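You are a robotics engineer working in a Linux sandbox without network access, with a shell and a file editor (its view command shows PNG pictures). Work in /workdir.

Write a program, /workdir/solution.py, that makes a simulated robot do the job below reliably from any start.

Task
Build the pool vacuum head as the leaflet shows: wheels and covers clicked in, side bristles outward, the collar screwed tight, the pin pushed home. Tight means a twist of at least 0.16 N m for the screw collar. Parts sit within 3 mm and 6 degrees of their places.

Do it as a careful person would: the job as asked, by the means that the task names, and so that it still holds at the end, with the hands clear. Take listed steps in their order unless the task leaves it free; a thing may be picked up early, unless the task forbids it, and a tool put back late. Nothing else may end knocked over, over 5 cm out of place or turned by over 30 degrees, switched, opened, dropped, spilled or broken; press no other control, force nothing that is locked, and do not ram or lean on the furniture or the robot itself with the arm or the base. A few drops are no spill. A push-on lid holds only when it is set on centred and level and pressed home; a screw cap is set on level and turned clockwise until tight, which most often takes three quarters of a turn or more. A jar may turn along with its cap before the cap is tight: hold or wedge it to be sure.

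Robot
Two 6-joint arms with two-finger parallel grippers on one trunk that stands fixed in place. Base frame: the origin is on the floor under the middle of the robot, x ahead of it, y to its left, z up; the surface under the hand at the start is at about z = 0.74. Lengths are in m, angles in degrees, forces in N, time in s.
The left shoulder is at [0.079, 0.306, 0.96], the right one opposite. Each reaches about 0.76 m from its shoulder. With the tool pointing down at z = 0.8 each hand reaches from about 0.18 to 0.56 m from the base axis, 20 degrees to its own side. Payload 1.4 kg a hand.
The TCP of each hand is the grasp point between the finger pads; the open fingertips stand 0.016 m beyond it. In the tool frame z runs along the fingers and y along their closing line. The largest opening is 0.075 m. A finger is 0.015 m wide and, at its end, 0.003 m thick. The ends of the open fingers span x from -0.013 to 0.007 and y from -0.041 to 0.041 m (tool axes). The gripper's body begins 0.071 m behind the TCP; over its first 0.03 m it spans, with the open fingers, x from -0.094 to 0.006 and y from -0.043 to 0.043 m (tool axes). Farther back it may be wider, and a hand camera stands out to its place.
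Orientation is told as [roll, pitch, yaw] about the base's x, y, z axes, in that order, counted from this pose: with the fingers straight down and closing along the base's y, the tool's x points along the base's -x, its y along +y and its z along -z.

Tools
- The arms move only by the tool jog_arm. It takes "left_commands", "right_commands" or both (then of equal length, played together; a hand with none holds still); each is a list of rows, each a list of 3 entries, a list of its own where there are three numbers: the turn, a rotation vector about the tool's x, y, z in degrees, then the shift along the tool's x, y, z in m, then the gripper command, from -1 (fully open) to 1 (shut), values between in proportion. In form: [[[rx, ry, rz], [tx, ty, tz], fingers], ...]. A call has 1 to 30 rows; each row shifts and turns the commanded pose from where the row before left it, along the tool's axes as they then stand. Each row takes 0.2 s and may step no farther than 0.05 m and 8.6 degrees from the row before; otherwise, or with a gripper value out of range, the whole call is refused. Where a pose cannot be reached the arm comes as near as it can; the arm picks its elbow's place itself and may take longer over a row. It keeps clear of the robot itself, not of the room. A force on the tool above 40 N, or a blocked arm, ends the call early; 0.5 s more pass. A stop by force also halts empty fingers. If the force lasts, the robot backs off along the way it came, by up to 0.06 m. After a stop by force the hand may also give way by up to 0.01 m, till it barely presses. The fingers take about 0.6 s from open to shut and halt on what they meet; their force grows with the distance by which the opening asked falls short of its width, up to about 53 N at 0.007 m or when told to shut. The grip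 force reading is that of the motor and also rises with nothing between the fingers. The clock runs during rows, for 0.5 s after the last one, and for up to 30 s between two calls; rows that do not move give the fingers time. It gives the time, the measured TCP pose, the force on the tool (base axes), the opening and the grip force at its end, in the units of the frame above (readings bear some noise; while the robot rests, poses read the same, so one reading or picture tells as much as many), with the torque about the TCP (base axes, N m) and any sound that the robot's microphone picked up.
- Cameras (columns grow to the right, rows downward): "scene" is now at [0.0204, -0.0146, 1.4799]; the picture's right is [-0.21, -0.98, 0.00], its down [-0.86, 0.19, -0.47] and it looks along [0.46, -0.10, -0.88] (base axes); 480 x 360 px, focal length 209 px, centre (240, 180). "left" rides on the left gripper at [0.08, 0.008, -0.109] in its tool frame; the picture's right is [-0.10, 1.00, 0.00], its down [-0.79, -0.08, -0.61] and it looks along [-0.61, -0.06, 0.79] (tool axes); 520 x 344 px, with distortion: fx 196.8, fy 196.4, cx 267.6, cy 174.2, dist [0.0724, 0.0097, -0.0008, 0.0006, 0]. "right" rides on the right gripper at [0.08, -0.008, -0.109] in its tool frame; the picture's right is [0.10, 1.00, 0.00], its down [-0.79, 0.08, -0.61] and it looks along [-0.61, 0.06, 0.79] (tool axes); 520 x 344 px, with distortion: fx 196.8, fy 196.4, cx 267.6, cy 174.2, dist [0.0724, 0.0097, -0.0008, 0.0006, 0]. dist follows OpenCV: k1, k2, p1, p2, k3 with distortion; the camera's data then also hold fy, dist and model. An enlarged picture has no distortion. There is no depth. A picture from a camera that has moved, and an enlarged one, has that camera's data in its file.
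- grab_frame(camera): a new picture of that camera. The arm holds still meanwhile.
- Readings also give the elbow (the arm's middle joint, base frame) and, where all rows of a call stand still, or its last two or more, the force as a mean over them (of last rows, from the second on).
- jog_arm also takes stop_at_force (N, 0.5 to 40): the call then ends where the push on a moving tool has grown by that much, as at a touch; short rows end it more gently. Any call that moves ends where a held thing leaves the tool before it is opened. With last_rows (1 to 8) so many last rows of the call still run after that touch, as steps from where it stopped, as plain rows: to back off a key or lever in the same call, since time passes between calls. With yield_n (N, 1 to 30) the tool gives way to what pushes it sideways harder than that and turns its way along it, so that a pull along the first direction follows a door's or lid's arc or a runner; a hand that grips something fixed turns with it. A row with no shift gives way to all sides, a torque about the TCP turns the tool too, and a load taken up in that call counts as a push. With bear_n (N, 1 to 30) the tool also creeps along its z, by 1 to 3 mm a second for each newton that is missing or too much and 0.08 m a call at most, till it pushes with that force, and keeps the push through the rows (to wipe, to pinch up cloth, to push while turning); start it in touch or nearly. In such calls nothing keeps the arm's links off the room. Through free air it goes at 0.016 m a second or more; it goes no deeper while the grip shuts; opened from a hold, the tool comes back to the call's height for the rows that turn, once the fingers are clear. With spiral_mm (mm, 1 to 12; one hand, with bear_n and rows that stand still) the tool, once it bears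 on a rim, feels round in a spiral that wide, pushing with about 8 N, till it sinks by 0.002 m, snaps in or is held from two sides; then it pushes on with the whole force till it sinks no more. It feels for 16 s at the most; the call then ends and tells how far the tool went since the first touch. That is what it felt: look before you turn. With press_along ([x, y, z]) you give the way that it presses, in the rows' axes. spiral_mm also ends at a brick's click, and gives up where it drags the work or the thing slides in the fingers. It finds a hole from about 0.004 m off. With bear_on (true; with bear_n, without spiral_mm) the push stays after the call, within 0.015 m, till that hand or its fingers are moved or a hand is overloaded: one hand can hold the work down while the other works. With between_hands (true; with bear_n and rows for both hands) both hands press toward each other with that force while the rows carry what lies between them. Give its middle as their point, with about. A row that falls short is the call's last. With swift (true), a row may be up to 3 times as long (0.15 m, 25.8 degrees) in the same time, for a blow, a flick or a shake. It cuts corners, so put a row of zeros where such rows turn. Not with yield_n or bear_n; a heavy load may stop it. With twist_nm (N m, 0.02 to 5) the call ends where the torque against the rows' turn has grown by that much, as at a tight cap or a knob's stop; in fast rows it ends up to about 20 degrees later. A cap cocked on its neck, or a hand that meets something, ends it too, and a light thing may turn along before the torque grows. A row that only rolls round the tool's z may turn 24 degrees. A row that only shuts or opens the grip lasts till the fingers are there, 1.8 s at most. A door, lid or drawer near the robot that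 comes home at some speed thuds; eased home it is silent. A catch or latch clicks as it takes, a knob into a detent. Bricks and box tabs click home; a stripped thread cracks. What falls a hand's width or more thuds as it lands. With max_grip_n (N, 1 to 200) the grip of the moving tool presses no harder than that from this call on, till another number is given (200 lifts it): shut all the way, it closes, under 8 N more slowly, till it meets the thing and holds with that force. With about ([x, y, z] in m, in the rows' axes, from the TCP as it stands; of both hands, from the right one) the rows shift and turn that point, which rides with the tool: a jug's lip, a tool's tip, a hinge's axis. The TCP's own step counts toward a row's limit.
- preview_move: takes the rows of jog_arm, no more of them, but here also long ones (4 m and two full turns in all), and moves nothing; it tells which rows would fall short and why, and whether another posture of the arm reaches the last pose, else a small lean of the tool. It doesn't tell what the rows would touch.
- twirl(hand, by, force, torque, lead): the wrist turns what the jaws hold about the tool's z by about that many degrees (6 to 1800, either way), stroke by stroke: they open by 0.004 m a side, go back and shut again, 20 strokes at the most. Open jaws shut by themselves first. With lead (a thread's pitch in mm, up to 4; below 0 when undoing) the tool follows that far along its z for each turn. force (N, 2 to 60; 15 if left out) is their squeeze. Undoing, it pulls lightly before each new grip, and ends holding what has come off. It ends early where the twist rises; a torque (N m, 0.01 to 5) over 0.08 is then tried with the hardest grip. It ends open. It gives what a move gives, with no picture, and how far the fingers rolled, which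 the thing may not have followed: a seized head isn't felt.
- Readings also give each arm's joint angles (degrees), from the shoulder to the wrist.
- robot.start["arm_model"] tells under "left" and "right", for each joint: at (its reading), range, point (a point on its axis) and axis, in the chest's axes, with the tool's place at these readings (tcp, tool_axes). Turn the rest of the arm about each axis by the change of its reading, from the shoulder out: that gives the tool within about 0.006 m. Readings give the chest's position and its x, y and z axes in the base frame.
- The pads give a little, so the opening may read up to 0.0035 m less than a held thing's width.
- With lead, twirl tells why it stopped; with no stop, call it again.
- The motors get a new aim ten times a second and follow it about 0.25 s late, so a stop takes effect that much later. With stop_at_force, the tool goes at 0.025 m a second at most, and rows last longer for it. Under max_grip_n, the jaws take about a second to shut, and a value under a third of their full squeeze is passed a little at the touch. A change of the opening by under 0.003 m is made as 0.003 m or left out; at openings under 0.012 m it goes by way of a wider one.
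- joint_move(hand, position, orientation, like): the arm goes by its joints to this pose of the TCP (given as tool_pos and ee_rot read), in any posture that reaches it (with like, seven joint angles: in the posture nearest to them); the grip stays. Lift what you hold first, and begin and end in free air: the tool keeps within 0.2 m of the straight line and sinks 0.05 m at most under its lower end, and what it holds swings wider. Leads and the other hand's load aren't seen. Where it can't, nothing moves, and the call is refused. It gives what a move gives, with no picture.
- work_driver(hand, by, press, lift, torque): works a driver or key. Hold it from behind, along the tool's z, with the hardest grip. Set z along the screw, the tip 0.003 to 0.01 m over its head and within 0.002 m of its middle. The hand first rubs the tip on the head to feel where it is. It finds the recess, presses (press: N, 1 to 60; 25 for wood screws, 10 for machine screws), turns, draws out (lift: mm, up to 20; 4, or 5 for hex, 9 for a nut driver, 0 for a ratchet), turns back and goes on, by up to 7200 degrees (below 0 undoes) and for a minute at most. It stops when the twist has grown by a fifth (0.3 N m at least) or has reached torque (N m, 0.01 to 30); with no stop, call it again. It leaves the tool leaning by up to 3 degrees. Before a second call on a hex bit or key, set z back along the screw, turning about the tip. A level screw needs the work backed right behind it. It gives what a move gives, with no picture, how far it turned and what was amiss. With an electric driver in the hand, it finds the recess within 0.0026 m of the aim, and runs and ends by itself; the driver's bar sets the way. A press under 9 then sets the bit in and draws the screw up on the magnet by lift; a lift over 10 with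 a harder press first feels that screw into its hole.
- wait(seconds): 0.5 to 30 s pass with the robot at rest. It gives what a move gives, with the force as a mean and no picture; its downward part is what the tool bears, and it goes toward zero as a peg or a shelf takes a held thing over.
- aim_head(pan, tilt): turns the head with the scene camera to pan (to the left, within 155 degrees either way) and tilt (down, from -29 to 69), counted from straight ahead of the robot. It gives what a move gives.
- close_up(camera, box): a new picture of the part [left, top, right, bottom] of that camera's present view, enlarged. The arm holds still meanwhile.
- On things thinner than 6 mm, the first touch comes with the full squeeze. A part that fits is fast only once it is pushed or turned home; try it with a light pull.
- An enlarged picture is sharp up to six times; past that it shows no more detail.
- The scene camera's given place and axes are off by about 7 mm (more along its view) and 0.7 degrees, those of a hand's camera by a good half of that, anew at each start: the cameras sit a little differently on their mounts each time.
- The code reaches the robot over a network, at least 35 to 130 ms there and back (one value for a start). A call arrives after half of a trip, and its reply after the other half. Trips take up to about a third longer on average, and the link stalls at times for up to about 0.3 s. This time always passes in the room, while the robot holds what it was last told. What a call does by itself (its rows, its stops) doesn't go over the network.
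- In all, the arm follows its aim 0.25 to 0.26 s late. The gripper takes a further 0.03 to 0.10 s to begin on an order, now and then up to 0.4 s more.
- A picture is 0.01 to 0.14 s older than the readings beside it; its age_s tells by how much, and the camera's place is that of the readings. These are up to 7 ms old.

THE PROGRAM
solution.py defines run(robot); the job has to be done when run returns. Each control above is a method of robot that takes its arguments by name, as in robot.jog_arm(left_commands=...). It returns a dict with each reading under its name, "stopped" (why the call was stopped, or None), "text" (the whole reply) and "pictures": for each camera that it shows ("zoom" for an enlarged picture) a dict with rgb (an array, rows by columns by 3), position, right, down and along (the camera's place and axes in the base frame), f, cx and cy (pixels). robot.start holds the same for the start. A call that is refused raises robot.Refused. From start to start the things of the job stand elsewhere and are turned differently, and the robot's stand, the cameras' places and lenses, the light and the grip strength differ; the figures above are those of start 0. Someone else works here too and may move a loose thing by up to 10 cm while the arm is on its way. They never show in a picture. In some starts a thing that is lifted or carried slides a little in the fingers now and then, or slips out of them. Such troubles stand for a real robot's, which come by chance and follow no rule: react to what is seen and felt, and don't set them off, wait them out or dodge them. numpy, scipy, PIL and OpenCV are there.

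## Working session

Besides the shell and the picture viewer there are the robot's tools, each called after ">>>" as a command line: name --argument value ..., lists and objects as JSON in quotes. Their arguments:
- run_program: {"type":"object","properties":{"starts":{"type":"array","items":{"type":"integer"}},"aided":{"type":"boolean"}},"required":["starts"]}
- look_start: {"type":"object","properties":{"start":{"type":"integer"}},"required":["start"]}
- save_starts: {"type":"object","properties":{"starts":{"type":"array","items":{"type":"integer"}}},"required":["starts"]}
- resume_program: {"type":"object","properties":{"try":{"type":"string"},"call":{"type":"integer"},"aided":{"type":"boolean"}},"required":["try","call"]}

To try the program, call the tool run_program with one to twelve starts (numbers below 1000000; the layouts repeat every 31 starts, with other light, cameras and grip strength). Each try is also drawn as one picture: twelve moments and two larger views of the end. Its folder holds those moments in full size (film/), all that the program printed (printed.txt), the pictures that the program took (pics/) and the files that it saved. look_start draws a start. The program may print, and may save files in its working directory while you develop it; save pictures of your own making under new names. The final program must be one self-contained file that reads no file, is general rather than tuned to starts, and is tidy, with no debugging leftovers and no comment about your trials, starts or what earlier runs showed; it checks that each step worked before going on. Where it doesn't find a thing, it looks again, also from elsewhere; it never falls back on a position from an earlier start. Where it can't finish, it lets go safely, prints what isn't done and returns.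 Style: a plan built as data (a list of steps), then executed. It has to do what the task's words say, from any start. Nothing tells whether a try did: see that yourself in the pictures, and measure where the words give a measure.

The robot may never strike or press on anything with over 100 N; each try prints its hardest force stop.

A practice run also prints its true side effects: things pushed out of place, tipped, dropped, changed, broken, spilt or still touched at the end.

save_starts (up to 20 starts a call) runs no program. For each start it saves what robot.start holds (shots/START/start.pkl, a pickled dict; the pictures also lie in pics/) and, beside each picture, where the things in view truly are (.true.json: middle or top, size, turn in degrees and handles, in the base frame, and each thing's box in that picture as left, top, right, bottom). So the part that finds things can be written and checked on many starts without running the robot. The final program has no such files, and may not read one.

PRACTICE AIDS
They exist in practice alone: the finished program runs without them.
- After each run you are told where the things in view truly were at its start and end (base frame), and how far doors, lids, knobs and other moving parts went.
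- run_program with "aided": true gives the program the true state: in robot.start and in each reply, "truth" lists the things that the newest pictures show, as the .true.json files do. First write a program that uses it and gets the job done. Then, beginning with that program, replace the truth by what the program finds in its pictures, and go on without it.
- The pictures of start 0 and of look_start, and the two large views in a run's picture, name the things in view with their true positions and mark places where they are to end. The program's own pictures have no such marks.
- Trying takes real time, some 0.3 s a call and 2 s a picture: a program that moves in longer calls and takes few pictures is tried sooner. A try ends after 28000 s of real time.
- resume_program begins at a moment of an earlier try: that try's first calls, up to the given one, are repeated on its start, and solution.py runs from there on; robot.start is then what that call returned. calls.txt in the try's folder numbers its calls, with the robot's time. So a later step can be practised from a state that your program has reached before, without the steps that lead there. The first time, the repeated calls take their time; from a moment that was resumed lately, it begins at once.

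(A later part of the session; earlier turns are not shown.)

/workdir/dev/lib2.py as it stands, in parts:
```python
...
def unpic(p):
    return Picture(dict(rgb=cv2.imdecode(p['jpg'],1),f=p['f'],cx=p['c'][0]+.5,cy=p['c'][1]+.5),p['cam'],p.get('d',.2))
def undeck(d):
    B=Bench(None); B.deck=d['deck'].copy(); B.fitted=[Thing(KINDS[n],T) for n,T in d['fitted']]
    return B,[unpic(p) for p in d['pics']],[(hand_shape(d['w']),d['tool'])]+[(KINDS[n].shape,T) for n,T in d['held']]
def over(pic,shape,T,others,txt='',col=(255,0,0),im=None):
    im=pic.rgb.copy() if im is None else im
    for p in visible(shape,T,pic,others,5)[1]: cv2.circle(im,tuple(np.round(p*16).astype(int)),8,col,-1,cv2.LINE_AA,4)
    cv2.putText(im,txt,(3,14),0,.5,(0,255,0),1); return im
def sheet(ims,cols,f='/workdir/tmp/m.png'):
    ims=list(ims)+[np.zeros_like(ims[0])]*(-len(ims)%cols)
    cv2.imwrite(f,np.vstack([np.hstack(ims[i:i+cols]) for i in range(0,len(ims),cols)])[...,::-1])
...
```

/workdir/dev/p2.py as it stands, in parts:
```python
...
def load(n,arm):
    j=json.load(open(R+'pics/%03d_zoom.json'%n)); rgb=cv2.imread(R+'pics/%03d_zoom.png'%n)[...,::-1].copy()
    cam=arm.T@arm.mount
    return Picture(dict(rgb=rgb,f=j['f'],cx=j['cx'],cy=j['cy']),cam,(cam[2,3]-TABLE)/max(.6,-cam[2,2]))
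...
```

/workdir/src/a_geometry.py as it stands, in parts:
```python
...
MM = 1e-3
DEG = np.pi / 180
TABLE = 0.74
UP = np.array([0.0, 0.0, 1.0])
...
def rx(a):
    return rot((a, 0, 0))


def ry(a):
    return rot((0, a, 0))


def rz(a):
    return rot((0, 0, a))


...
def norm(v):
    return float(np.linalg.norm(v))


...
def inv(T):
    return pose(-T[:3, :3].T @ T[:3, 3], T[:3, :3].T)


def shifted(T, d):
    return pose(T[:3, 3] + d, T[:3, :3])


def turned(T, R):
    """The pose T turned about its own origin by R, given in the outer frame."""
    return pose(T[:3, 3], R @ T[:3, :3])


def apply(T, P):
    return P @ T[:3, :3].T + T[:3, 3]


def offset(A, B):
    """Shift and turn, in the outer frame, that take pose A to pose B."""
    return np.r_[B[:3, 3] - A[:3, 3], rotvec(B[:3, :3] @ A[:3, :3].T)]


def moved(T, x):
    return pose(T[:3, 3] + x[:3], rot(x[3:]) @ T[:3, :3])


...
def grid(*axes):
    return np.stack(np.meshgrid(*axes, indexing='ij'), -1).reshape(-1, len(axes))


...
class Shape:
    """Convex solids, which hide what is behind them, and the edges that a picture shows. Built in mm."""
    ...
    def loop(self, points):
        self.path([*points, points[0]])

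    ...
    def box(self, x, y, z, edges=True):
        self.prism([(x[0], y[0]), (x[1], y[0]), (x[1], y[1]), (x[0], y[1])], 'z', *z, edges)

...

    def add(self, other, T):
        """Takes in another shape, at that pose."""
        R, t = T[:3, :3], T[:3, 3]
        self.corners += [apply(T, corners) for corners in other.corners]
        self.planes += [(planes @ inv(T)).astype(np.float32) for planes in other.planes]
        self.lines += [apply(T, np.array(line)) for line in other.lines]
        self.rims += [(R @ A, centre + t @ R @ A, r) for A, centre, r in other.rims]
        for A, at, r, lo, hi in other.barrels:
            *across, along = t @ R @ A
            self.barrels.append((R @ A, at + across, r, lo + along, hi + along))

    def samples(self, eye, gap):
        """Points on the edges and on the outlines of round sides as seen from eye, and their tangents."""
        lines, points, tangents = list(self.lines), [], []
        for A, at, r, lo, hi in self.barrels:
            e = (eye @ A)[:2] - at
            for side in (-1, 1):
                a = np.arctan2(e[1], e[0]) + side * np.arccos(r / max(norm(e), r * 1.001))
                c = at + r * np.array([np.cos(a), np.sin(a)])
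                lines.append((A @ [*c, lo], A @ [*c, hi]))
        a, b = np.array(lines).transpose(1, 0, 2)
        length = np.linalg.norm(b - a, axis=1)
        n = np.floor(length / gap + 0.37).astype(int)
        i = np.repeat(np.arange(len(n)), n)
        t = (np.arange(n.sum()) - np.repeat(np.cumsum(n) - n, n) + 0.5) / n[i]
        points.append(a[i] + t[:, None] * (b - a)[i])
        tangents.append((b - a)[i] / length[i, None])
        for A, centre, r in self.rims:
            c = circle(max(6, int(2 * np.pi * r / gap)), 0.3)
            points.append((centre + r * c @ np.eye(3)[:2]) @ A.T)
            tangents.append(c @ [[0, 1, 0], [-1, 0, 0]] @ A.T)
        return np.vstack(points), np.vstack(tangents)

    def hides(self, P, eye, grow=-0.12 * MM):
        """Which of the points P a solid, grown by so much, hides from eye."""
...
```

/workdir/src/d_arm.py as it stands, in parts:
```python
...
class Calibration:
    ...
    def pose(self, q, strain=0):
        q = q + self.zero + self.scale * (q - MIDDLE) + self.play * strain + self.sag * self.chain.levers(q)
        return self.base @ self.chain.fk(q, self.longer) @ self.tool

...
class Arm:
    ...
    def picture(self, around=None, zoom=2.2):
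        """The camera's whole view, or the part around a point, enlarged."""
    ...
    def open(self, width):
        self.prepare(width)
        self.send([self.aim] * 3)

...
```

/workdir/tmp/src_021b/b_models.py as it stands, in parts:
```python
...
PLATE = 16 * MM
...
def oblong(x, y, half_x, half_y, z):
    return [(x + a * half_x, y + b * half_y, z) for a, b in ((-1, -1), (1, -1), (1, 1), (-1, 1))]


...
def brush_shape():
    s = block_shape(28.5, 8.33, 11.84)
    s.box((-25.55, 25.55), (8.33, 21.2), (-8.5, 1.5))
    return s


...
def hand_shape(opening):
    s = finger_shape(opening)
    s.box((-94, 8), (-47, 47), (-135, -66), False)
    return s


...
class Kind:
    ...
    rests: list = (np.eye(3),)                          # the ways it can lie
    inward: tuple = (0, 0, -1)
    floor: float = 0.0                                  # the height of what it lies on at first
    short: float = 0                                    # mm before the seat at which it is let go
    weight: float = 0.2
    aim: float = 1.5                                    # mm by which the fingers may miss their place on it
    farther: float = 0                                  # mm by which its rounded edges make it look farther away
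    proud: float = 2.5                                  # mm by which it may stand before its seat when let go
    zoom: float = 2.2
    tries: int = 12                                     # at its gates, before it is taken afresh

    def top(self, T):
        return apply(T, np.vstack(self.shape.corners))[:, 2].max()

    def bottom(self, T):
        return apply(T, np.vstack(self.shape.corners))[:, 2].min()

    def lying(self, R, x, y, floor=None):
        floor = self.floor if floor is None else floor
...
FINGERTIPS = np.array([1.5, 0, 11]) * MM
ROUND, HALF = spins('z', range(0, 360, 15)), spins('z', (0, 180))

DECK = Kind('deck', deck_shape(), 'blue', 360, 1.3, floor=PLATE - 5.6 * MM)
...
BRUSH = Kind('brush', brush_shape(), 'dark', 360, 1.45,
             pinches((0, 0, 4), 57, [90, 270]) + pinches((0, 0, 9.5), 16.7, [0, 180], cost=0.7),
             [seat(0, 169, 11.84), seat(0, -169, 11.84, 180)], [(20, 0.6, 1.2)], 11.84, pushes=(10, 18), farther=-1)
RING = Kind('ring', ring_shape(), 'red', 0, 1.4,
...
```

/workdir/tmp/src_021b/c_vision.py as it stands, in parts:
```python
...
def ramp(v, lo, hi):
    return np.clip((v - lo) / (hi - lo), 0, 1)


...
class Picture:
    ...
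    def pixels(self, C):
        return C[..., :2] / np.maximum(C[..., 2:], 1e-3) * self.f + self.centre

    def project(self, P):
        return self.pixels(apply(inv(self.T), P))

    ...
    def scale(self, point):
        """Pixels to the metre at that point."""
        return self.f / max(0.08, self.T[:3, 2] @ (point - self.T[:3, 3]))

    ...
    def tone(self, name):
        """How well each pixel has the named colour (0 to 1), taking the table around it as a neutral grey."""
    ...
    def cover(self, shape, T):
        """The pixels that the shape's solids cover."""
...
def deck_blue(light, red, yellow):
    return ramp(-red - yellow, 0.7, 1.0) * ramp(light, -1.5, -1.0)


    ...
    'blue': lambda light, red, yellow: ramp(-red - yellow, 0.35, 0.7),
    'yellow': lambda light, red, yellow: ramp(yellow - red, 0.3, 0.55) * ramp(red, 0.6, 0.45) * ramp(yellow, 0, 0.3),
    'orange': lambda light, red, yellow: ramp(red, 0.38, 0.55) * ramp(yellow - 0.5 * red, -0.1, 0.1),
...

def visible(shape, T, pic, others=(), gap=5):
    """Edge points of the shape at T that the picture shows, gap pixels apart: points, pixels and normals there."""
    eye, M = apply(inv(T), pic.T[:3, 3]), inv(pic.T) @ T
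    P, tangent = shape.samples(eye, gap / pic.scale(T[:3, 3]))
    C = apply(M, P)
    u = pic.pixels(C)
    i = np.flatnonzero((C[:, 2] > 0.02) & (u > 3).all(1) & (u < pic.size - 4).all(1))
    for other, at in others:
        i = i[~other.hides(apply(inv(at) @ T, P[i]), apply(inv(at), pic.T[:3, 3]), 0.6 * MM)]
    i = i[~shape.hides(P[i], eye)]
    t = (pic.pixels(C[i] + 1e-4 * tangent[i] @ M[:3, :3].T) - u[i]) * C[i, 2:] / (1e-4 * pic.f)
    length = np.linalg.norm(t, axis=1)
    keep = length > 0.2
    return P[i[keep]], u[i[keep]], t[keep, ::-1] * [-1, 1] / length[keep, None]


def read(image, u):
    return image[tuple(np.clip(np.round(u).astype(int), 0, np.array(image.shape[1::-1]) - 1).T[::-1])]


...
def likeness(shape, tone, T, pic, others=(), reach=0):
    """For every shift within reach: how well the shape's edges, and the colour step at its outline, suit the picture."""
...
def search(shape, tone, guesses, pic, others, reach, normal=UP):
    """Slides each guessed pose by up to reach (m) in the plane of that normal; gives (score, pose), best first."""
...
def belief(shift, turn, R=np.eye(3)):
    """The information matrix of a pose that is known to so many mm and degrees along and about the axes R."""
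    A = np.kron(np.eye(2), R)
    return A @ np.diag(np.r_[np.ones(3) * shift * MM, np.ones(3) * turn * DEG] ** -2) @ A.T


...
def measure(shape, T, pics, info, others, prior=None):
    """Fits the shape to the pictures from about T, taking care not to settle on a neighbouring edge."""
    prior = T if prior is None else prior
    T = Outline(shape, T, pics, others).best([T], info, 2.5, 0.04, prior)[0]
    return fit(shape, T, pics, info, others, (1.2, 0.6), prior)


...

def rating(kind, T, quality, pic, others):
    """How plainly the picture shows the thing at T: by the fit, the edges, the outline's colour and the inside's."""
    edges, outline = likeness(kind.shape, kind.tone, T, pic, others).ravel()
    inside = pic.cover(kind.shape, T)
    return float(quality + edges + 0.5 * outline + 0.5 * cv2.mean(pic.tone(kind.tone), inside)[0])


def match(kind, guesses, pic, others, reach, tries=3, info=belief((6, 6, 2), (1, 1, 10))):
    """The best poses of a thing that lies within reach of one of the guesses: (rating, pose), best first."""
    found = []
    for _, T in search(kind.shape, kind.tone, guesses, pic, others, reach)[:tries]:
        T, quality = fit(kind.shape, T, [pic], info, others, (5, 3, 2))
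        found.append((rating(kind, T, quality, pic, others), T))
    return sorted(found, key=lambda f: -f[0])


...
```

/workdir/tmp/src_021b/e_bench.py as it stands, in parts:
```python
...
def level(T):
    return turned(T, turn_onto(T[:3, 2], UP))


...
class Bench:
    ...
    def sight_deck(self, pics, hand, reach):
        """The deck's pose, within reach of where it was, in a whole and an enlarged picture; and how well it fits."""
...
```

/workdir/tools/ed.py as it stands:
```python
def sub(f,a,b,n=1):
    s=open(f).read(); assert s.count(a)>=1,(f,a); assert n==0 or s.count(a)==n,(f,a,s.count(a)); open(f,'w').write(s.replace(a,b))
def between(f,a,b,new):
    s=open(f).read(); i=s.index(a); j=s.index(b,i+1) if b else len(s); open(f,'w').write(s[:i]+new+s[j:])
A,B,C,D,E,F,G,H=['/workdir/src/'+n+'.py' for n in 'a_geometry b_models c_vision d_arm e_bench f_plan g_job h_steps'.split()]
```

View /workdir/tmp/m.png

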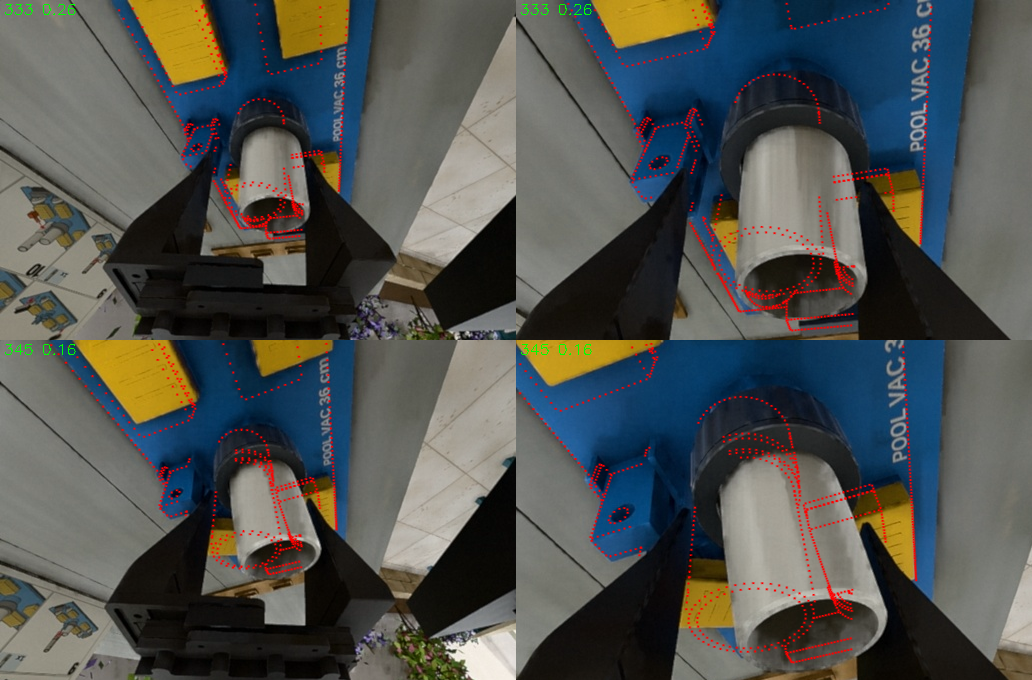

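```bash
cd /workdir/dev; cat > s4.py <<'E'
from lib2 import *
import lib2
rng=np.random.default_rng(int(sys.argv[1]))
def flat(T): return shifted(level(T),UP*(TABLE+PLATE-T[2,3]))
def model(B):
    S=Shape(); S.add(DECK.shape,pose())
    for t in B.fitted: S.add(t.kind.shape,t.T)
    return S
def planar(B,pics,hand,comp):
    G=[turned(flat(B.deck),rz(a*DEG)) for a in range(-15,16,3)]; d0=B.deck; out=[]
    if comp: S=model(B); found=search(S,'blue',G,pics[0],hand,.045)
    else: found=sorted((search(DECK.shape,'blue',[T],pics[0],hand+[(t.kind.shape,T@t.T) for t in B.fitted],.045)[0] for T in G),key=lambda f:-f[0])
    for _,T in found[:2]:
        B.deck=T; out.append(B.sight_deck(pics,hand,.006))
    B.deck=d0
    return max(out,key=lambda f:f[1])
R=[]
for st in sys.argv[1:]:
    D=pickle.load(open('../runs/021_start%s/data.pkl'%st,'rb'))
    for d in D['decks'][22::5]:
        B,pics,hand=undeck(d); T0,q0=B.sight_deck(pics,hand,d['reach'])
        if q0<.4 or len(d['fitted'])==19: continue
        a=rng.uniform(0,7); P=moved(T0,np.r_[np.cos(a),np.sin(a),0,0,0,0]*rng.uniform(.012,.038)+np.r_[0,0,0,0,0,rng.uniform(-9,9)*DEG]); r=[len(d['fitted']),q0,T0[2,3]/MM-756,np.arccos(T0[2,2])/DEG]
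        for f in (lambda:B.sight_deck(pics,hand,.055),lambda:planar(B,pics,hand,0),lambda:planar(B,pics,hand,1)):
            B.deck=P; t=time.time(); T,q=f(); r+=[norm(offset(T,T0)[:3])/MM,q,time.time()-t]
        R.append(r)
pickle.dump(R,open('../tmp/s4_%s.pkl'%sys.argv[1],'wb'))
E
export OMP_NUM_THREADS=1; (python s4.py 93 96 98 & python s4.py 109 111 112; wait); python - <<'E'
import pickle,glob,numpy as np
np.set_printoptions(precision=2,suppress=True,linewidth=200)
R=np.array(sum((pickle.load(open(f,'rb')) for f in glob.glob('../tmp/s4_*.pkl')),[]))
print(len(R),'z',np.percentile(R[:,2],[0,5,50,95,100]),'tilt',np.percentile(R[:,3],[50,95,100]))
for k in range(3):
    e,q,t=R[:,4+3*k:7+3*k].T; bad=e>2
    print(k,'bad',bad.sum(),'late',(bad&(R[:,0]>11)).sum(),'q bad',np.sort(q[bad])[::-1][:8],'t',t.mean())
E
```

```text
84 z [-0.98 -0.7  -0.12  0.34  0.98] tilt [0.25 0.57 0.76]
0 bad 55 late 31 q bad [0.28 0.28 0.28 0.28 0.27 0.27 0.26 0.26] t 0.4575345658120655
1 bad 29 late 18 q bad [0.44 0.41 0.36 0.33 0.32 0.3  0.3  0.29] t 1.4352873592149644
2 bad 29 late 18 q bad [0.45 0.42 0.36 0.36 0.33 0.33 0.31 0.3 ] t 2.2241071122033254
```

```bash
cd /workdir; ls runs/021_start97/pics | head -30; ls runs/021_start97/pics | wc -l; for s in 93 96 97 98 101 103 104 109 111 112; do echo -n "$s: "; grep aim_head runs/021_start$s/calls.txt | awk '{printf "%s(%d) ",$1,$2}'; echo; done; ls runs/021_start97/pics | grep scene; du -sh runs; df -h /workdir | tail -1
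```

```text
000_left.json
000_left.png
000_right.json
000_right.png
000_scene.json
000_scene.png
008_scene.json
008_scene.png
009_zoom.json
009_zoom.png
010_zoom.json
010_zoom.png
011_zoom.json
011_zoom.png
012_zoom.json
012_zoom.png
013_zoom.json
013_zoom.png
014_zoom.json
014_zoom.png
015_zoom.json
015_zoom.png
016_zoom.json
016_zoom.png
023_zoom.json
023_zoom.png
025_zoom.json
025_zoom.png
028_zoom.json
028_zoom.png
758
93: 5(14) 183(409) 1516(2587) 1557(2657) 
96: 6(16) 1938(3063) 2039(3548) 2141(4017) 2243(4495) 2345(4932) 2447(5408) 2549(5870) 
97: 5(14) 911(1494) 1018(1665) 1031(1674) 1044(1683) 1057(1692) 1070(1701) 1083(1711) 1096(1720) 
98: 6(16) 1054(1746) 
101: 5(14) 508(809) 971(1600) 1040(1773) 1079(1857) 1373(2237) 
103: 5(13) 862(1413) 885(1466) 
104: 5(14) 160(334) 1793(2962) 1823(3021) 1857(3098) 1897(3187) 1938(3279) 1984(3384) 2020(3461) 
109: 6(15) 646(1116) 928(1503) 947(1537) 1054(1728) 1657(2751) 1784(2944) 1824(3012) 
111: 5(14) 1096(1868) 1116(1901) 1176(2019) 1333(2247) 
112: 5(14) 1397(2361) 1419(2398) 
000_scene.json
000_scene.png
008_scene.json
008_scene.png
1078_scene.json
1078_scene.png
1091_scene.json
1091_scene.png
1104_scene.json
1104_scene.png
1117_scene.json
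1117_scene.png
1130_scene.json
1130_scene.png
1143_scene.json
1143_scene.png
1156_scene.json
1156_scene.png
969_scene.json
969_scene.png
7.1G	runs
/dev/vda        252G  8.7G   73G  11% /
```

```bash
cd /workdir/dev; cat > s5.py <<'E'
from lib2 import *
F=[]
for r in sorted(glob.glob('../runs/0[12]*_start*/data.pkl')):
    if r<'../runs/017': continue
    try: D=pickle.load(open(r,'rb'))
    except Exception as e: continue
    for f in D['fits']:
        if f['name']=='brush': F.append(dict(f,run=r.split('/')[2]))
pickle.dump(F,open('../tmp/brush.pkl','wb')); print(len(F))
from collections import Counter
print(Counter((f['run'],f['stage']) for f in F))
E
python s5.py; cat > s6.py <<'E'
from lib2 import *
F=pickle.load(open('../tmp/brush.pkl','rb'))
ims=[]; last=None
for f in F:
    if f['stage']!='inspect' or not f['run'].startswith('021'): continue
    new=last is None or last['run']!=f['run'] or f['n']-last['n']>2; last=f
    if not new: continue
    p=unpic(f); u=p.project(f['T'][:3,3]); k=p.scale(f['T'][:3,3])*MM; s=2.4/k
    im=cv2.warpAffine(p.rgb,np.float32([[s,0,100-s*u[0]],[0,s,80-s*u[1]]]),(200,160),flags=cv2.INTER_CUBIC)
    im=(255*(im/255.)**.6).astype(np.uint8)
    cv2.putText(im,'%s %d'%(f['run'][9:],f['n']),(3,12),0,.4,(255,0,0),1); ims.append(im)
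print(len(ims)); sheet(ims[:36],6)
E
python s6.py
```

```text
535
Counter({('021_start109', 'held'): 71, ('021_start101', 'held'): 66, ('017_start49', 'held'): 43, ('021_start101', 'inspect'): 28, ('021_start109', 'inspect'): 27, ('021_start98', 'held'): 17, ('017_start40', 'inspect'): 16, ('017_start40', 'held'): 16, ('017_start42', 'held'): 16, ('021_start104', 'held'): 16, ('021_start96', 'held'): 16, ('017_start38', 'held'): 14, ('017_start49', 'inspect'): 14, ('021_start111', 'held'): 14, ('021_start96', 'inspect'): 14, ('021_start97', 'held'): 14, ('021_start98', 'inspect'): 13, ('021_start104', 'inspect'): 12, ('021_start112', 'held'): 12, ('021_start93', 'held'): 12, ('021_start97', 'inspect'): 12, ('017_start38', 'inspect'): 9, ('017_start42', 'inspect'): 9, ('021_start111', 'inspect'): 9, ('021_start112', 'inspect'): 7, ('021_start93', 'inspect'): 6, ('021_start109', 'seated'): 4, ('020_start63', 'inspect'): 3, ('021_start101', 'seated'): 3, ('021_start104', 'seated'): 3, ('017_start38', 'seated'): 2, ('017_start40', 'seated'): 2, ('017_start42', 'seated'): 2, ('020_start63', 'held'): 2, ('021_start111', 'seated'): 2, ('021_start112', 'seated'): 2, ('021_start93', 'seated'): 2, ('021_start96', 'seated'): 2, ('021_start98', 'seated'): 2, ('021_start97', 'seated'): 1})
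42
```

View /workdir/tmp/m.png

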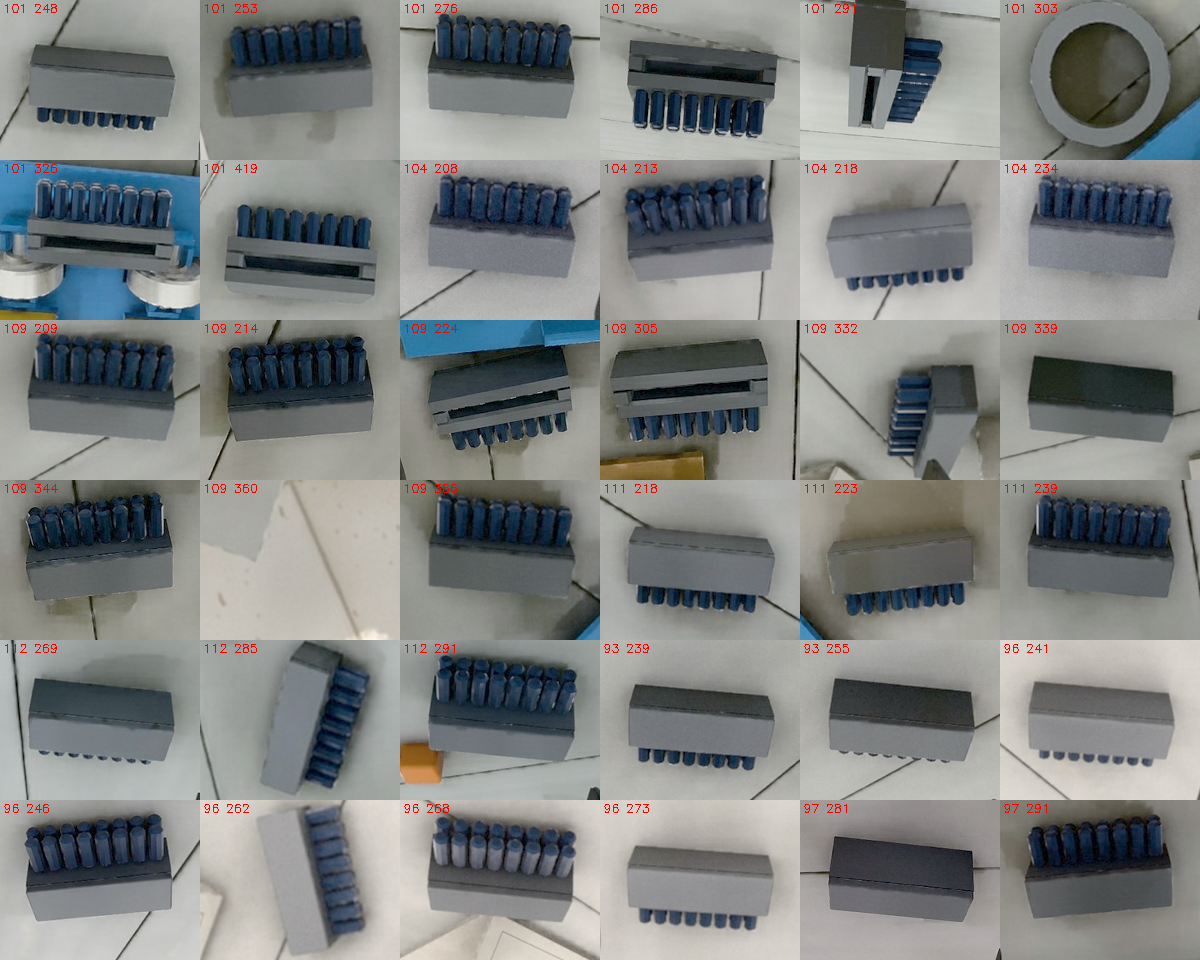

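```bash
cd /workdir; cat > /tmp/e3.py <<'E'
from ed import *
between(A,'    def add(self, other, T):','    def samples(self','')
sub(B,'''    s.box((-25.55, 25.55), (8.33, 21.2), (-8.5, 1.5))
''','''    s.box((-25.55, 25.55), (8.33, 21.2), (-8.5, 1.5))
    s.loop(oblong(0, 0, 22.3, 2.3, -11.84))
''')
sub(B,'''    zoom: float = 2.2
''','''    zoom: float = 2.2
    bristles: np.ndarray = None                         # points on them
''')
sub(B,'''ROUND, HALF =''','''BRISTLES = np.r_[grid(np.linspace(-22.9, 22.9, 8), (11, 14.5, 18), (-8.5, 1.5)),
                 grid(np.linspace(-22.9, 22.9, 8), [21.2], (-6.2, -0.8)), grid((-25.55, 25.55), (12, 17), (-6, -1))] * MM
ROUND, HALF =''')
sub(B,'''11.84, pushes=(10, 18), farther=-1)''','''11.84, pushes=(10, 18), farther=-1,
             bristles=BRISTLES)''')
sub(C,'''    'yellow': lambda''','''    'navy': lambda light, red, yellow: ramp(-red - yellow, 0.35, 0.6) * (1 - deck_blue(light, red, yellow)),
    'yellow': lambda''')
between(C,'def visible(shape','    t = (pic.pixels(C[i]','''def in_view(shape, T, P, pic, others):
    """The indices of those of the shape's points P that the picture shows."""
    C = apply(inv(pic.T) @ T, P)
    u = pic.pixels(C)
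    i = np.flatnonzero((C[:, 2] > 0.02) & (u > 3).all(1) & (u < pic.size - 4).all(1))
    for other, at in others:
        i = i[~other.hides(apply(inv(at) @ T, P[i]), apply(inv(at), pic.T[:3, 3]), 0.6 * MM)]
    return i[~shape.hides(P[i], apply(inv(T), pic.T[:3, 3]))]


def visible(shape, T, pic, others=(), gap=5):
    """Edge points of the shape at T that the picture shows, gap pixels apart: points, pixels and normals there."""
    P, tangent = shape.samples(apply(inv(T), pic.T[:3, 3]), gap / pic.scale(T[:3, 3]))
    i, M = in_view(shape, T, P, pic, others), inv(pic.T) @ T
    C = apply(M, P)
    u = pic.pixels(C)
''')
between(C,'def rating(kind','def match(kind','''def marking(kind, T, pic, others):
    """How well the place of a brush's bristles suits the picture."""
    if kind.bristles is None:
        return 0.0
    P = kind.bristles[in_view(kind.shape, T, kind.bristles, pic, others)]
    return 1.5 * (read(pic.tone('navy'), pic.project(apply(T, P))) - 0.5).sum() / len(kind.bristles)


def rating(kind, T, quality, pic, others):
    """How plainly the picture shows the thing at T: by the fit, the edges, the outline's colour and the inside's."""
    edges, outline = likeness(kind.shape, kind.tone, T, pic, others).ravel()
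    inside = cv2.mean(pic.tone(kind.tone), pic.cover(kind.shape, T))[0]
    return float(quality + edges + 0.5 * outline + 0.5 * inside + marking(kind, T, pic, others))


''')
E
cd tools; PYTHONPATH=. python /tmp/e3.py; cd ../dev; cat > s7.py <<'E'
from lib2 import *
F=pickle.load(open('../tmp/brush.pkl','rb'))
ims=[]; last=None
FL=[np.eye(3),rz(np.pi),rx(np.pi),ry(np.pi)]
for f in F:
    if f['stage']!='inspect': continue
    new=last is None or last['run']!=f['run'] or f['n']-last['n']>2; last=f
    if not new: continue
    p=unpic(f); hand=[(hand_shape(f['w']),f['tool'])]; r=[]
    for S in FL:
        T=f['T']@pose(R=S); sc,T=match(BRUSH,[T],p,hand,.013)[0]; T,q=measure(BRUSH.shape,T,[p],belief((5,5,3),(1,1,8)),hand); r.append((rating(BRUSH,T,q,p,hand),marking(BRUSH,T,p,hand),T))
    k=np.argmax([x[0] for x in r]); s=np.sort([x[0] for x in r])
    print(f['run'][:3],f['run'][9:],f['n'],'up %.1f'%f['T'][2,2],np.array([x[0] for x in r]),np.array([x[1] for x in r]),'FLIP%d'%k if k else '','close' if s[-1]-s[-2]<.12 else '')
    u=p.project(f['T'][:3,3]); s=2.4/(p.scale(f['T'][:3,3])*MM); im=(255*(p.rgb/255.)**.6).astype(np.uint8); im[p.tone('navy')>.5,1]=160; over(p,BRUSH.shape,r[k][2],hand,im=im)
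    im=cv2.warpAffine(im,np.float32([[s,0,100-s*u[0]],[0,s,80-s*u[1]]]),(200,160),flags=cv2.INTER_CUBIC)
    cv2.putText(im,'%s %d'%(f['run'][9:],f['n']),(3,12),0,.4,(255,0,0),1); ims.append(im)
sheet(ims[14:50],6)
E
OMP_NUM_THREADS=1 python s7.py
```

```text
017 38 180 up 1.0 [2.54 1.27 1.28 1.52] [ 0.   -0.4  -0.4  -0.17]  
017 38 185 up 1.0 [2.36 1.42 1.04 1.92] [ 0.38 -0.17 -0.25  0.32]  
017 38 201 up 1.0 [2.34 1.38 1.02 1.85] [ 0.35 -0.17 -0.25  0.31]  
017 40 194 up 1.0 [2.07 2.25 1.73 1.23] [ 0.    0.41  0.18 -0.17] FLIP1 
017 40 202 up 1.0 [2.38 1.17 0.95 1.95] [ 0.29 -0.29 -0.29  0.22]  
017 40 218 up 1.0 [2.11 2.19 1.66 1.21] [ 0.    0.41  0.14 -0.17] FLIP1 close
017 40 224 up 1.0 [2.46 0.98 0.91 1.71] [ 0.16 -0.42 -0.42  0.08]  
017 42 189 up 1.0 [2.22 0.81 0.82 1.51] [ 0.08 -0.42 -0.42 -0.  ]  
017 42 194 up 1.0 [1.91 1.   0.7  1.54] [ 0.3  -0.17 -0.25  0.25]  
017 42 214 up 1.0 [2.17 1.26 0.91 1.73] [ 0.34 -0.17 -0.25  0.25]  
017 49 198 up 1.0 [2.08 0.71 0.71 1.47] [-0.   -0.42 -0.42 -0.05]  
017 49 203 up 1.0 [2.07 1.21 0.82 1.65] [ 0.39 -0.08 -0.25  0.23]  
017 49 286 up 1.0 [1.92 0.95 0.67 1.44] [ 0.21 -0.17 -0.25  0.23]  
020 63 356 up 1.0 [1.68 1.02 0.77 1.41] [ 0.06 -0.29 -0.29  0.09]  
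021 101 248 up 1.0 [2.25 0.79 0.82 1.65] [ 0.06 -0.42 -0.42  0.07]  
021 101 253 up 1.0 [1.91 0.98 0.83 1.45] [ 0.3  -0.17 -0.25  0.23]  
021 101 276 up 1.0 [2.25 1.48 0.99 1.8 ] [ 0.42 -0.08 -0.25  0.25]  
021 101 286 up -0.0 [0.93 1.92 1.63 1.2 ] [-0.25  0.09  0.1  -0.17] FLIP1 
021 101 291 up -1.0 [0.72 2.43 1.19 0.93] [-0.46  0.26  0.05 -0.46] FLIP1 
021 101 303 up 1.0 [0.39 0.57 0.63 0.27] [-0.38 -0.27 -0.27 -0.38] FLIP2 close
021 101 326 up 1.0 [1.46 1.09 0.83 1.28] [ 0.07 -0.08 -0.22 -0.04]  
021 101 419 up 1.0 [1.2  1.26 1.29 0.83] [-0.17 -0.08  0.05 -0.25] FLIP2 close
021 104 208 up 1.0 [2.15 1.24 0.9  1.78] [ 0.36 -0.17 -0.25  0.33]  
021 104 213 up 1.0 [1.62 1.85 1.18 1.05] [ 0.    0.4   0.   -0.17] FLIP1 
021 104 218 up 1.0 [1.79 0.63 0.69 1.24] [-0.   -0.42 -0.42 -0.  ]  
021 104 234 up 1.0 [2.03 1.07 0.76 1.62] [ 0.27 -0.17 -0.25  0.26]  
021 109 209 up 1.0 [2.12 1.46 1.   1.63] [ 0.41  0.   -0.17  0.23]  
021 109 214 up 1.0 [1.9  2.08 1.81 1.1 ] [ 0.    0.4   0.32 -0.17] FLIP1 
021 109 224 up 1.0 [1.39 0.85 0.89 1.88] [ 0.07 -0.23 -0.29  0.05] FLIP3 
021 109 305 up 1.0 [0.94 1.84 2.17 0.81] [-0.42 -0.01  0.16 -0.42] FLIP2 
021 109 332 up 1.0 [0.82 0.42 0.38 0.59] [ 0.   -0.28 -0.28 -0.11]  
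021 109 339 up 1.0 [2.34 1.16 0.97 1.41] [ 0.   -0.42 -0.42 -0.17]  
021 109 344 up 1.0 [1.99 1.19 0.84 1.57] [ 0.39 -0.08 -0.25  0.25]  
021 109 360 up 1.0 [0.4  0.55 0.39 0.24] [-0.29 -0.38 -0.38 -0.29] FLIP1 
021 109 366 up 1.0 [1.97 0.96 0.78 1.54] [ 0.4  -0.17 -0.25  0.27]  
021 111 218 up 1.0 [2.31 0.83 0.8  1.71] [ 0.17 -0.42 -0.42  0.1 ]  
021 111 223 up 1.0 [1.85 0.54 0.5  1.49] [ 0.15 -0.42 -0.42  0.22]  
021 111 239 up 1.0 [2.13 1.29 0.87 1.64] [ 0.41 -0.08 -0.25  0.24]  
021 112 269 up 1.0 [2.06 0.94 0.91 1.31] [ 0.   -0.4  -0.41 -0.17]  
021 112 285 up 1.0 [1.81 0.79 0.63 1.58] [ 0.19 -0.29 -0.29  0.29]  
021 112 291 up 1.0 [1.87 2.07 1.63 1.16] [ 0.    0.41  0.21 -0.17] FLIP1 
021 93 239 up 1.0 [2.44 0.95 0.88 1.82] [ 0.01 -0.42 -0.42  0.07]  
021 93 255 up 1.0 [2.18 0.98 1.   1.41] [ 0.   -0.42 -0.42 -0.17]  
021 96 241 up 1.0 [2.29 0.87 0.85 1.37] [ 0.05 -0.42 -0.42 -0.21]  
021 96 246 up 1.0 [2.22 1.8  1.1  1.62] [ 0.42  0.   -0.17  0.15]  
021 96 262 up 1.0 [1.81 1.03 0.72 1.54] [ 0.05 -0.19 -0.29  0.18]  
021 96 268 up 1.0 [1.91 1.74 1.04 1.24] [ 0.   -0.08 -0.25 -0.17]  
021 96 273 up 1.0 [2.41 0.9  0.85 1.73] [ 0.04 -0.42 -0.42  0.03]  
021 97 281 up 1.0 [2.43 1.13 1.2  1.44] [ 0.   -0.42 -0.42 -0.17]  
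021 97 291 up 1.0 [2.14 1.4  0.94 1.76] [ 0.38 -0.08 -0.25  0.27]  
021 97 319 up 1.0 [0.54 0.41 0.33 0.46] [-0.25 -0.29 -0.29 -0.24]  close
021 98 243 up 1.0 [2.11 0.92 0.9  1.37] [ 0.   -0.42 -0.42 -0.17]  
021 98 248 up 1.0 [2.04 0.86 0.75 1.54] [ 0.37 -0.17 -0.25  0.23]  
021 98 264 up 1.0 [1.82 0.66 0.69 1.23] [ 0.16 -0.46 -0.46 -0.07]  
021 98 270 up 1.0 [2.38 1.17 0.97 1.32] [ 0.28 -0.29 -0.29 -0.17]  
021 98 275 up 1.0 [2.15 1.33 0.88 1.81] [ 0.38 -0.08 -0.25  0.31]  
```

View /workdir/tmp/m.png

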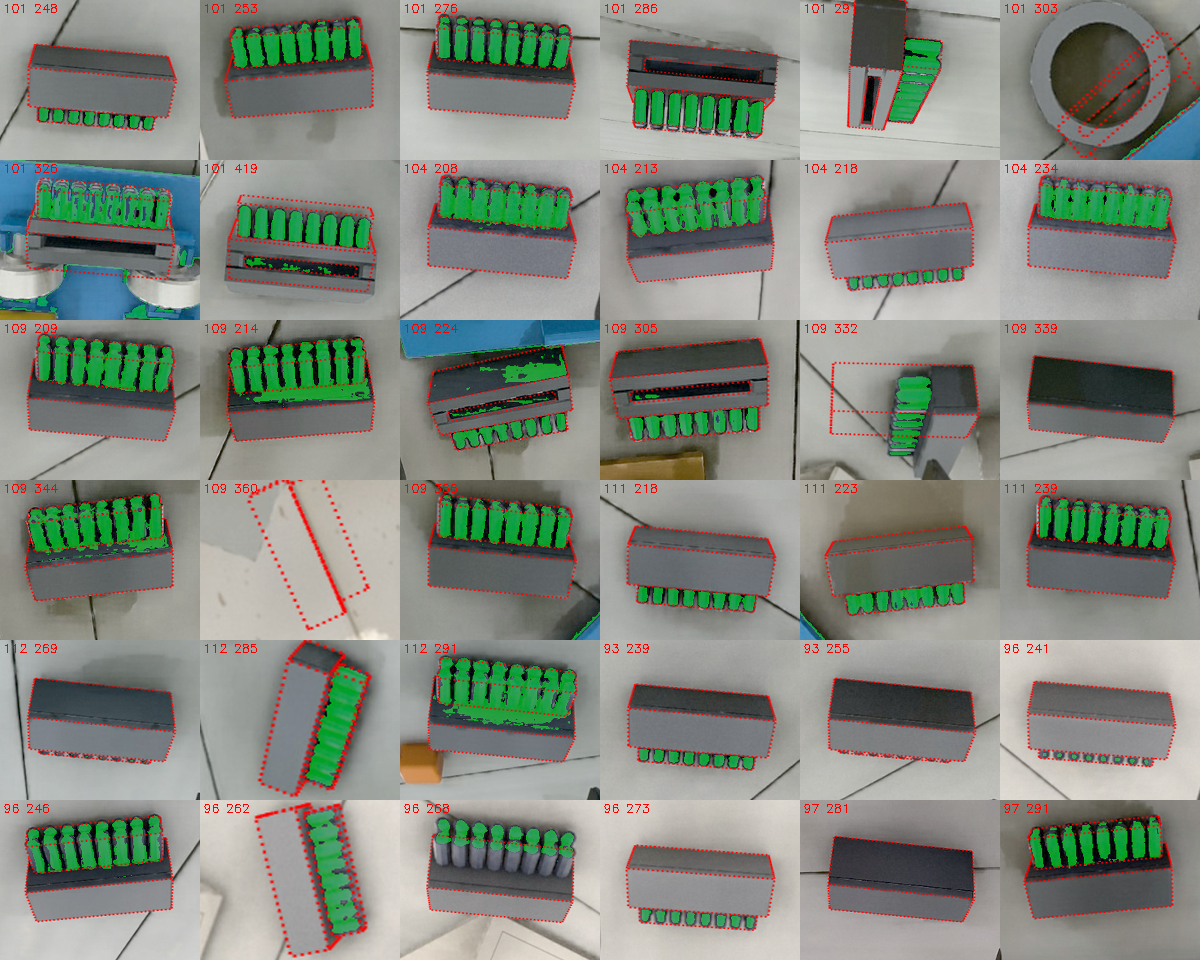

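```bash
cd /workdir; cat > /tmp/e4.py <<'E'
from ed import *
sub(B,'''    bristles: np.ndarray = None                         # points on them
''','')
between(B,'BRISTLES = np.r_','ROUND, HALF =','''BRUSH_ROWS = [(grid(np.linspace(-23, 23, 29), [y], [z]) * MM, y > 9) for y, z in (     # and whether they are bristly
    (12, 1.5), (17, 1.5), (21.2, -0.8), (21.2, -6.2), (12, -8.5), (17, -8.5), (-8.33, -7), (-8.33, -1), (-3, 11.84))]
''')
sub(B,''', farther=-1,
             bristles=BRISTLES)''',', farther=-1)')
between(C,'def marking(kind','def rating(kind','''def bristliness(T, pic, others):
    """How well a brush at T suits the picture in where it is navy or striped, and where plain."""
    total = 0.0
    for row, bristly in BRUSH_ROWS:
        u = pic.project(apply(T, row[in_view(BRUSH.shape, T, row, pic, others)]))
        if len(u) > 8:
            stripes = np.median(abs(np.diff(np.log(read(pic.image, u).mean(1) + 10))))
            seen = max(ramp(stripes, 0.025, 0.06), read(pic.tone('navy'), u).mean())
            total += len(u) / len(row) * (seen - 0.5 if bristly else -seen)
    return total / 4


''')
sub(C,'marking(kind, T, pic, others))','(kind is BRUSH and bristliness(T, pic, others)))')
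E
cd tools; PYTHONPATH=. python /tmp/e4.py; cd ../dev; sed -i 's/marking(BRUSH,T,p,hand)/bristliness(T,p,hand)/' s7.py; OMP_NUM_THREADS=1 python s7.py
```

```text
017 38 180 up 1.0 [2.52 1.19 1.45 1.56] [-0.02 -0.48 -0.23 -0.13]  
017 38 185 up 1.0 [2.49 0.96 0.55 2.1 ] [ 0.5  -0.62 -0.74  0.5 ]  
017 38 201 up 1.0 [2.48 0.92 0.71 2.04] [ 0.5  -0.62 -0.56  0.5 ]  
017 40 194 up 1.0 [1.57 2.34 1.97 0.8 ] [-0.5   0.5   0.42 -0.6 ] FLIP1 
017 40 202 up 1.0 [2.34 0.75 0.49 1.97] [ 0.25 -0.71 -0.75  0.25]  
017 40 218 up 1.0 [1.61 2.28 2.03 0.77] [-0.5  0.5  0.5 -0.6] FLIP1 
017 40 224 up 1.0 [2.19 1.11 0.96 1.55] [-0.1  -0.29 -0.37 -0.09]  
017 42 189 up 1.0 [2.26 0.73 0.98 1.52] [ 0.12 -0.5  -0.26  0.  ]  
017 42 194 up 1.0 [2.11 0.58 0.35 1.79] [ 0.5  -0.59 -0.6   0.5 ]  
017 42 214 up 1.0 [2.33 0.8  0.63 1.98] [ 0.5  -0.62 -0.53  0.5 ]  
017 49 198 up 1.0 [2.2  0.63 0.88 1.52] [ 0.12 -0.5  -0.25  0.  ]  
017 49 203 up 1.0 [2.18 0.74 0.6  1.89] [ 0.5  -0.55 -0.48  0.47]  
017 49 286 up 1.0 [2.21 0.49 0.39 1.71] [ 0.5  -0.62 -0.53  0.5 ]  
020 63 356 up 1.0 [2.12 0.97 0.79 1.82] [ 0.5  -0.34 -0.28  0.5 ]  
021 101 248 up 1.0 [2.31 0.71 0.86 1.59] [ 0.12 -0.5  -0.37  0.  ]  
021 101 253 up 1.0 [2.11 0.52 0.33 1.72] [ 0.5  -0.62 -0.75  0.5 ]  
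021 101 276 up 1.0 [2.33 0.94 0.54 2.05] [ 0.5  -0.62 -0.7   0.5 ]  
021 101 286 up -0.0 [0.55 2.33 1.78 0.53] [-0.63  0.5   0.25 -0.84] FLIP1 
021 101 291 up -1.0 [0.79 2.41 1.34 0.9 ] [-0.39  0.25  0.2  -0.49] FLIP1 
021 101 303 up 1.0 [0.84 0.24 0.66 0.84] [ 0.08 -0.6  -0.24  0.19] FLIP3 close
021 101 326 up 1.0 [1.88 0.55 0.43 1.76] [ 0.5  -0.62 -0.62  0.44]  close
021 101 419 up 1.0 [0.74 1.66 1.47 0.33] [-0.62  0.33  0.23 -0.75] FLIP1 
021 104 208 up 1.0 [2.29 0.77 0.4  1.95] [ 0.5  -0.63 -0.75  0.5 ]  
021 104 213 up 1.0 [1.12 1.94 1.43 0.69] [-0.5   0.5   0.25 -0.52] FLIP1 
021 104 218 up 1.0 [1.92 0.71 0.77 1.34] [ 0.12 -0.33 -0.33  0.1 ]  
021 104 234 up 1.0 [2.26 0.62 0.32 1.85] [ 0.5  -0.62 -0.69  0.5 ]  
021 109 209 up 1.0 [2.2  0.96 0.92 1.7 ] [ 0.5  -0.5  -0.26  0.3 ]  
021 109 214 up 1.0 [1.4  2.18 1.95 0.64] [-0.5   0.5   0.46 -0.62] FLIP1 
021 109 224 up 1.0 [1.23 0.97 1.23 1.86] [-0.1  -0.1   0.06  0.03] FLIP3 
021 109 305 up 1.0 [0.96 1.64 2.26 0.97] [-0.4  -0.21  0.25 -0.25] FLIP2 
021 109 332 up 1.0 [0.22 1.03 1.   0.15] [-0.6   0.33  0.34 -0.54] FLIP1 close
021 109 339 up 1.0 [2.18 1.3  1.39 1.16] [-0.16 -0.27  0.   -0.42]  
021 109 344 up 1.0 [2.1  0.9  0.7  1.72] [ 0.5  -0.38 -0.39  0.39]  
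021 109 360 up 1.0 [0.38 0.55 0.39 0.19] [-0.31 -0.38 -0.38 -0.34] FLIP1 
021 109 366 up 1.0 [2.07 0.51 0.28 1.77] [ 0.5  -0.62 -0.75  0.5 ]  
021 111 218 up 1.0 [2.25 0.93 0.72 1.61] [ 0.11 -0.32 -0.5   0.  ]  
021 111 223 up 1.0 [1.95 0.62 0.42 1.4 ] [ 0.25 -0.34 -0.5   0.13]  
021 111 239 up 1.0 [2.21 0.75 0.37 1.9 ] [ 0.5  -0.62 -0.75  0.5 ]  
021 112 269 up 1.0 [2.02 0.85 1.05 1.41] [-0.04 -0.49 -0.28 -0.06]  
021 112 285 up 1.0 [2.12 0.33 0.17 1.8 ] [ 0.5  -0.75 -0.75  0.5 ]  
021 112 291 up 1.0 [1.37 2.16 1.81 0.74] [-0.5   0.5   0.39 -0.59] FLIP1 
021 93 239 up 1.0 [2.28 0.88 1.07 1.74] [-0.15 -0.49 -0.23 -0.  ]  
021 93 255 up 1.0 [1.9  1.13 1.09 1.48] [-0.28 -0.26 -0.34 -0.1 ]  
021 96 241 up 1.0 [2.34 0.79 0.76 1.57] [ 0.1 -0.5 -0.5  0. ]  
021 96 246 up 1.0 [2.31 1.3  1.01 1.75] [ 0.5  -0.5  -0.25  0.28]  
021 96 262 up 1.0 [2.26 0.47 0.26 1.86] [ 0.5  -0.74 -0.75  0.5 ]  
021 96 268 up 1.0 [1.41 2.32 1.46 1.  ] [-0.5   0.5   0.17 -0.41] FLIP1 
021 96 273 up 1.0 [2.5  0.82 0.78 1.77] [ 0.12 -0.5  -0.48  0.07]  
021 97 281 up 1.0 [2.43 1.14 1.28 1.44] [ 0.   -0.4  -0.33 -0.17]  
021 97 291 up 1.0 [2.26 0.86 0.54 1.99] [ 0.5  -0.62 -0.65  0.5 ]  
021 97 319 up 1.0 [ 0.51 -0.21 -0.13  0.49] [-0.28 -0.91 -0.75 -0.21]  close
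021 98 243 up 1.0 [1.66 1.17 1.56 1.07] [-0.45 -0.17  0.24 -0.47]  close
021 98 248 up 1.0 [2.18 0.15 0.25 1.81] [ 0.5  -0.88 -0.75  0.5 ]  
021 98 264 up 1.0 [1.85 0.63 0.81 1.43] [ 0.2  -0.49 -0.34  0.12]  
021 98 270 up 1.0 [1.85 1.21 1.01 1.24] [-0.25 -0.25 -0.25 -0.25]  
021 98 275 up 1.0 [2.27 0.79 0.38 2.  ] [ 0.5  -0.62 -0.75  0.5 ]  
```

```bash
cd /workdir/dev; cat > s8.py <<'E'
from lib2 import *
F=pickle.load(open('../tmp/brush.pkl','rb')); R=[]
for f in F:
    if f['stage']!='inspect' or f['T'][2,2]<.9 or f['q'][1]<.4: continue
    p=unpic(f); hand=[(hand_shape(f['w']),f['tool'])]; T=f['T']
    if (f['run'][9:],f['n']) in [('40',194),('40',218),('104',213),('109',214),('112',291),('96',268),('109',224)] : continue
    for k,(row,b) in enumerate(BRUSH_ROWS):
        u=p.project(apply(T,row[in_view(BRUSH.shape,T,row,p,hand)]))
        if len(u)>20:
            v=read(p.image,u).mean(1); R.append((k,b,v.mean(),np.median(abs(np.diff(np.log(v+10)))),np.median(abs(np.diff(np.sqrt(v+4)))),read(p.tone('navy'),u).mean()))
R=np.array(R); np.set_printoptions(precision=3)
for k in range(9):
    r=R[R[:,0]==k]
    if len(r): print(k,len(r),*[np.percentile(r[:,c],[5,25,50,75,90,98]) for c in (3,4,5)])
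E
OMP_NUM_THREADS=1 python s8.py
```

```text
0 73 [0.169 0.219 0.285 0.324 0.359 0.402] [0.435 0.581 0.78  0.881 1.057 1.177] [0.61  0.74  0.775 0.857 0.913 0.975]
1 100 [0.176 0.25  0.319 0.4   0.491 0.691] [0.477 0.711 0.919 1.159 1.532 2.276] [0.33  0.662 0.735 0.779 0.828 0.948]
2 59 [0.13  0.261 0.304 0.37  0.446 0.559] [0.52  0.822 0.964 1.117 1.315 1.719] [0.021 0.335 0.527 0.622 0.762 0.836]
3 59 [0.078 0.152 0.199 0.277 0.337 0.411] [0.263 0.445 0.603 0.82  0.922 1.196] [0.    0.336 0.588 0.681 0.746 0.774]
6 73 [0.014 0.017 0.025 0.059 0.324 0.451] [0.046 0.061 0.09  0.174 0.942 1.265] [0.    0.    0.    0.072 0.676 0.756]
7 75 [0.009 0.015 0.023 0.078 0.298 0.47 ] [0.038 0.056 0.075 0.243 0.831 1.556] [0.    0.    0.    0.    0.699 0.845]
8 139 [0.007 0.011 0.016 0.021 0.027 0.042] [0.034 0.051 0.066 0.088 0.114 0.168] [0. 0. 0. 0. 0. 0.]
```

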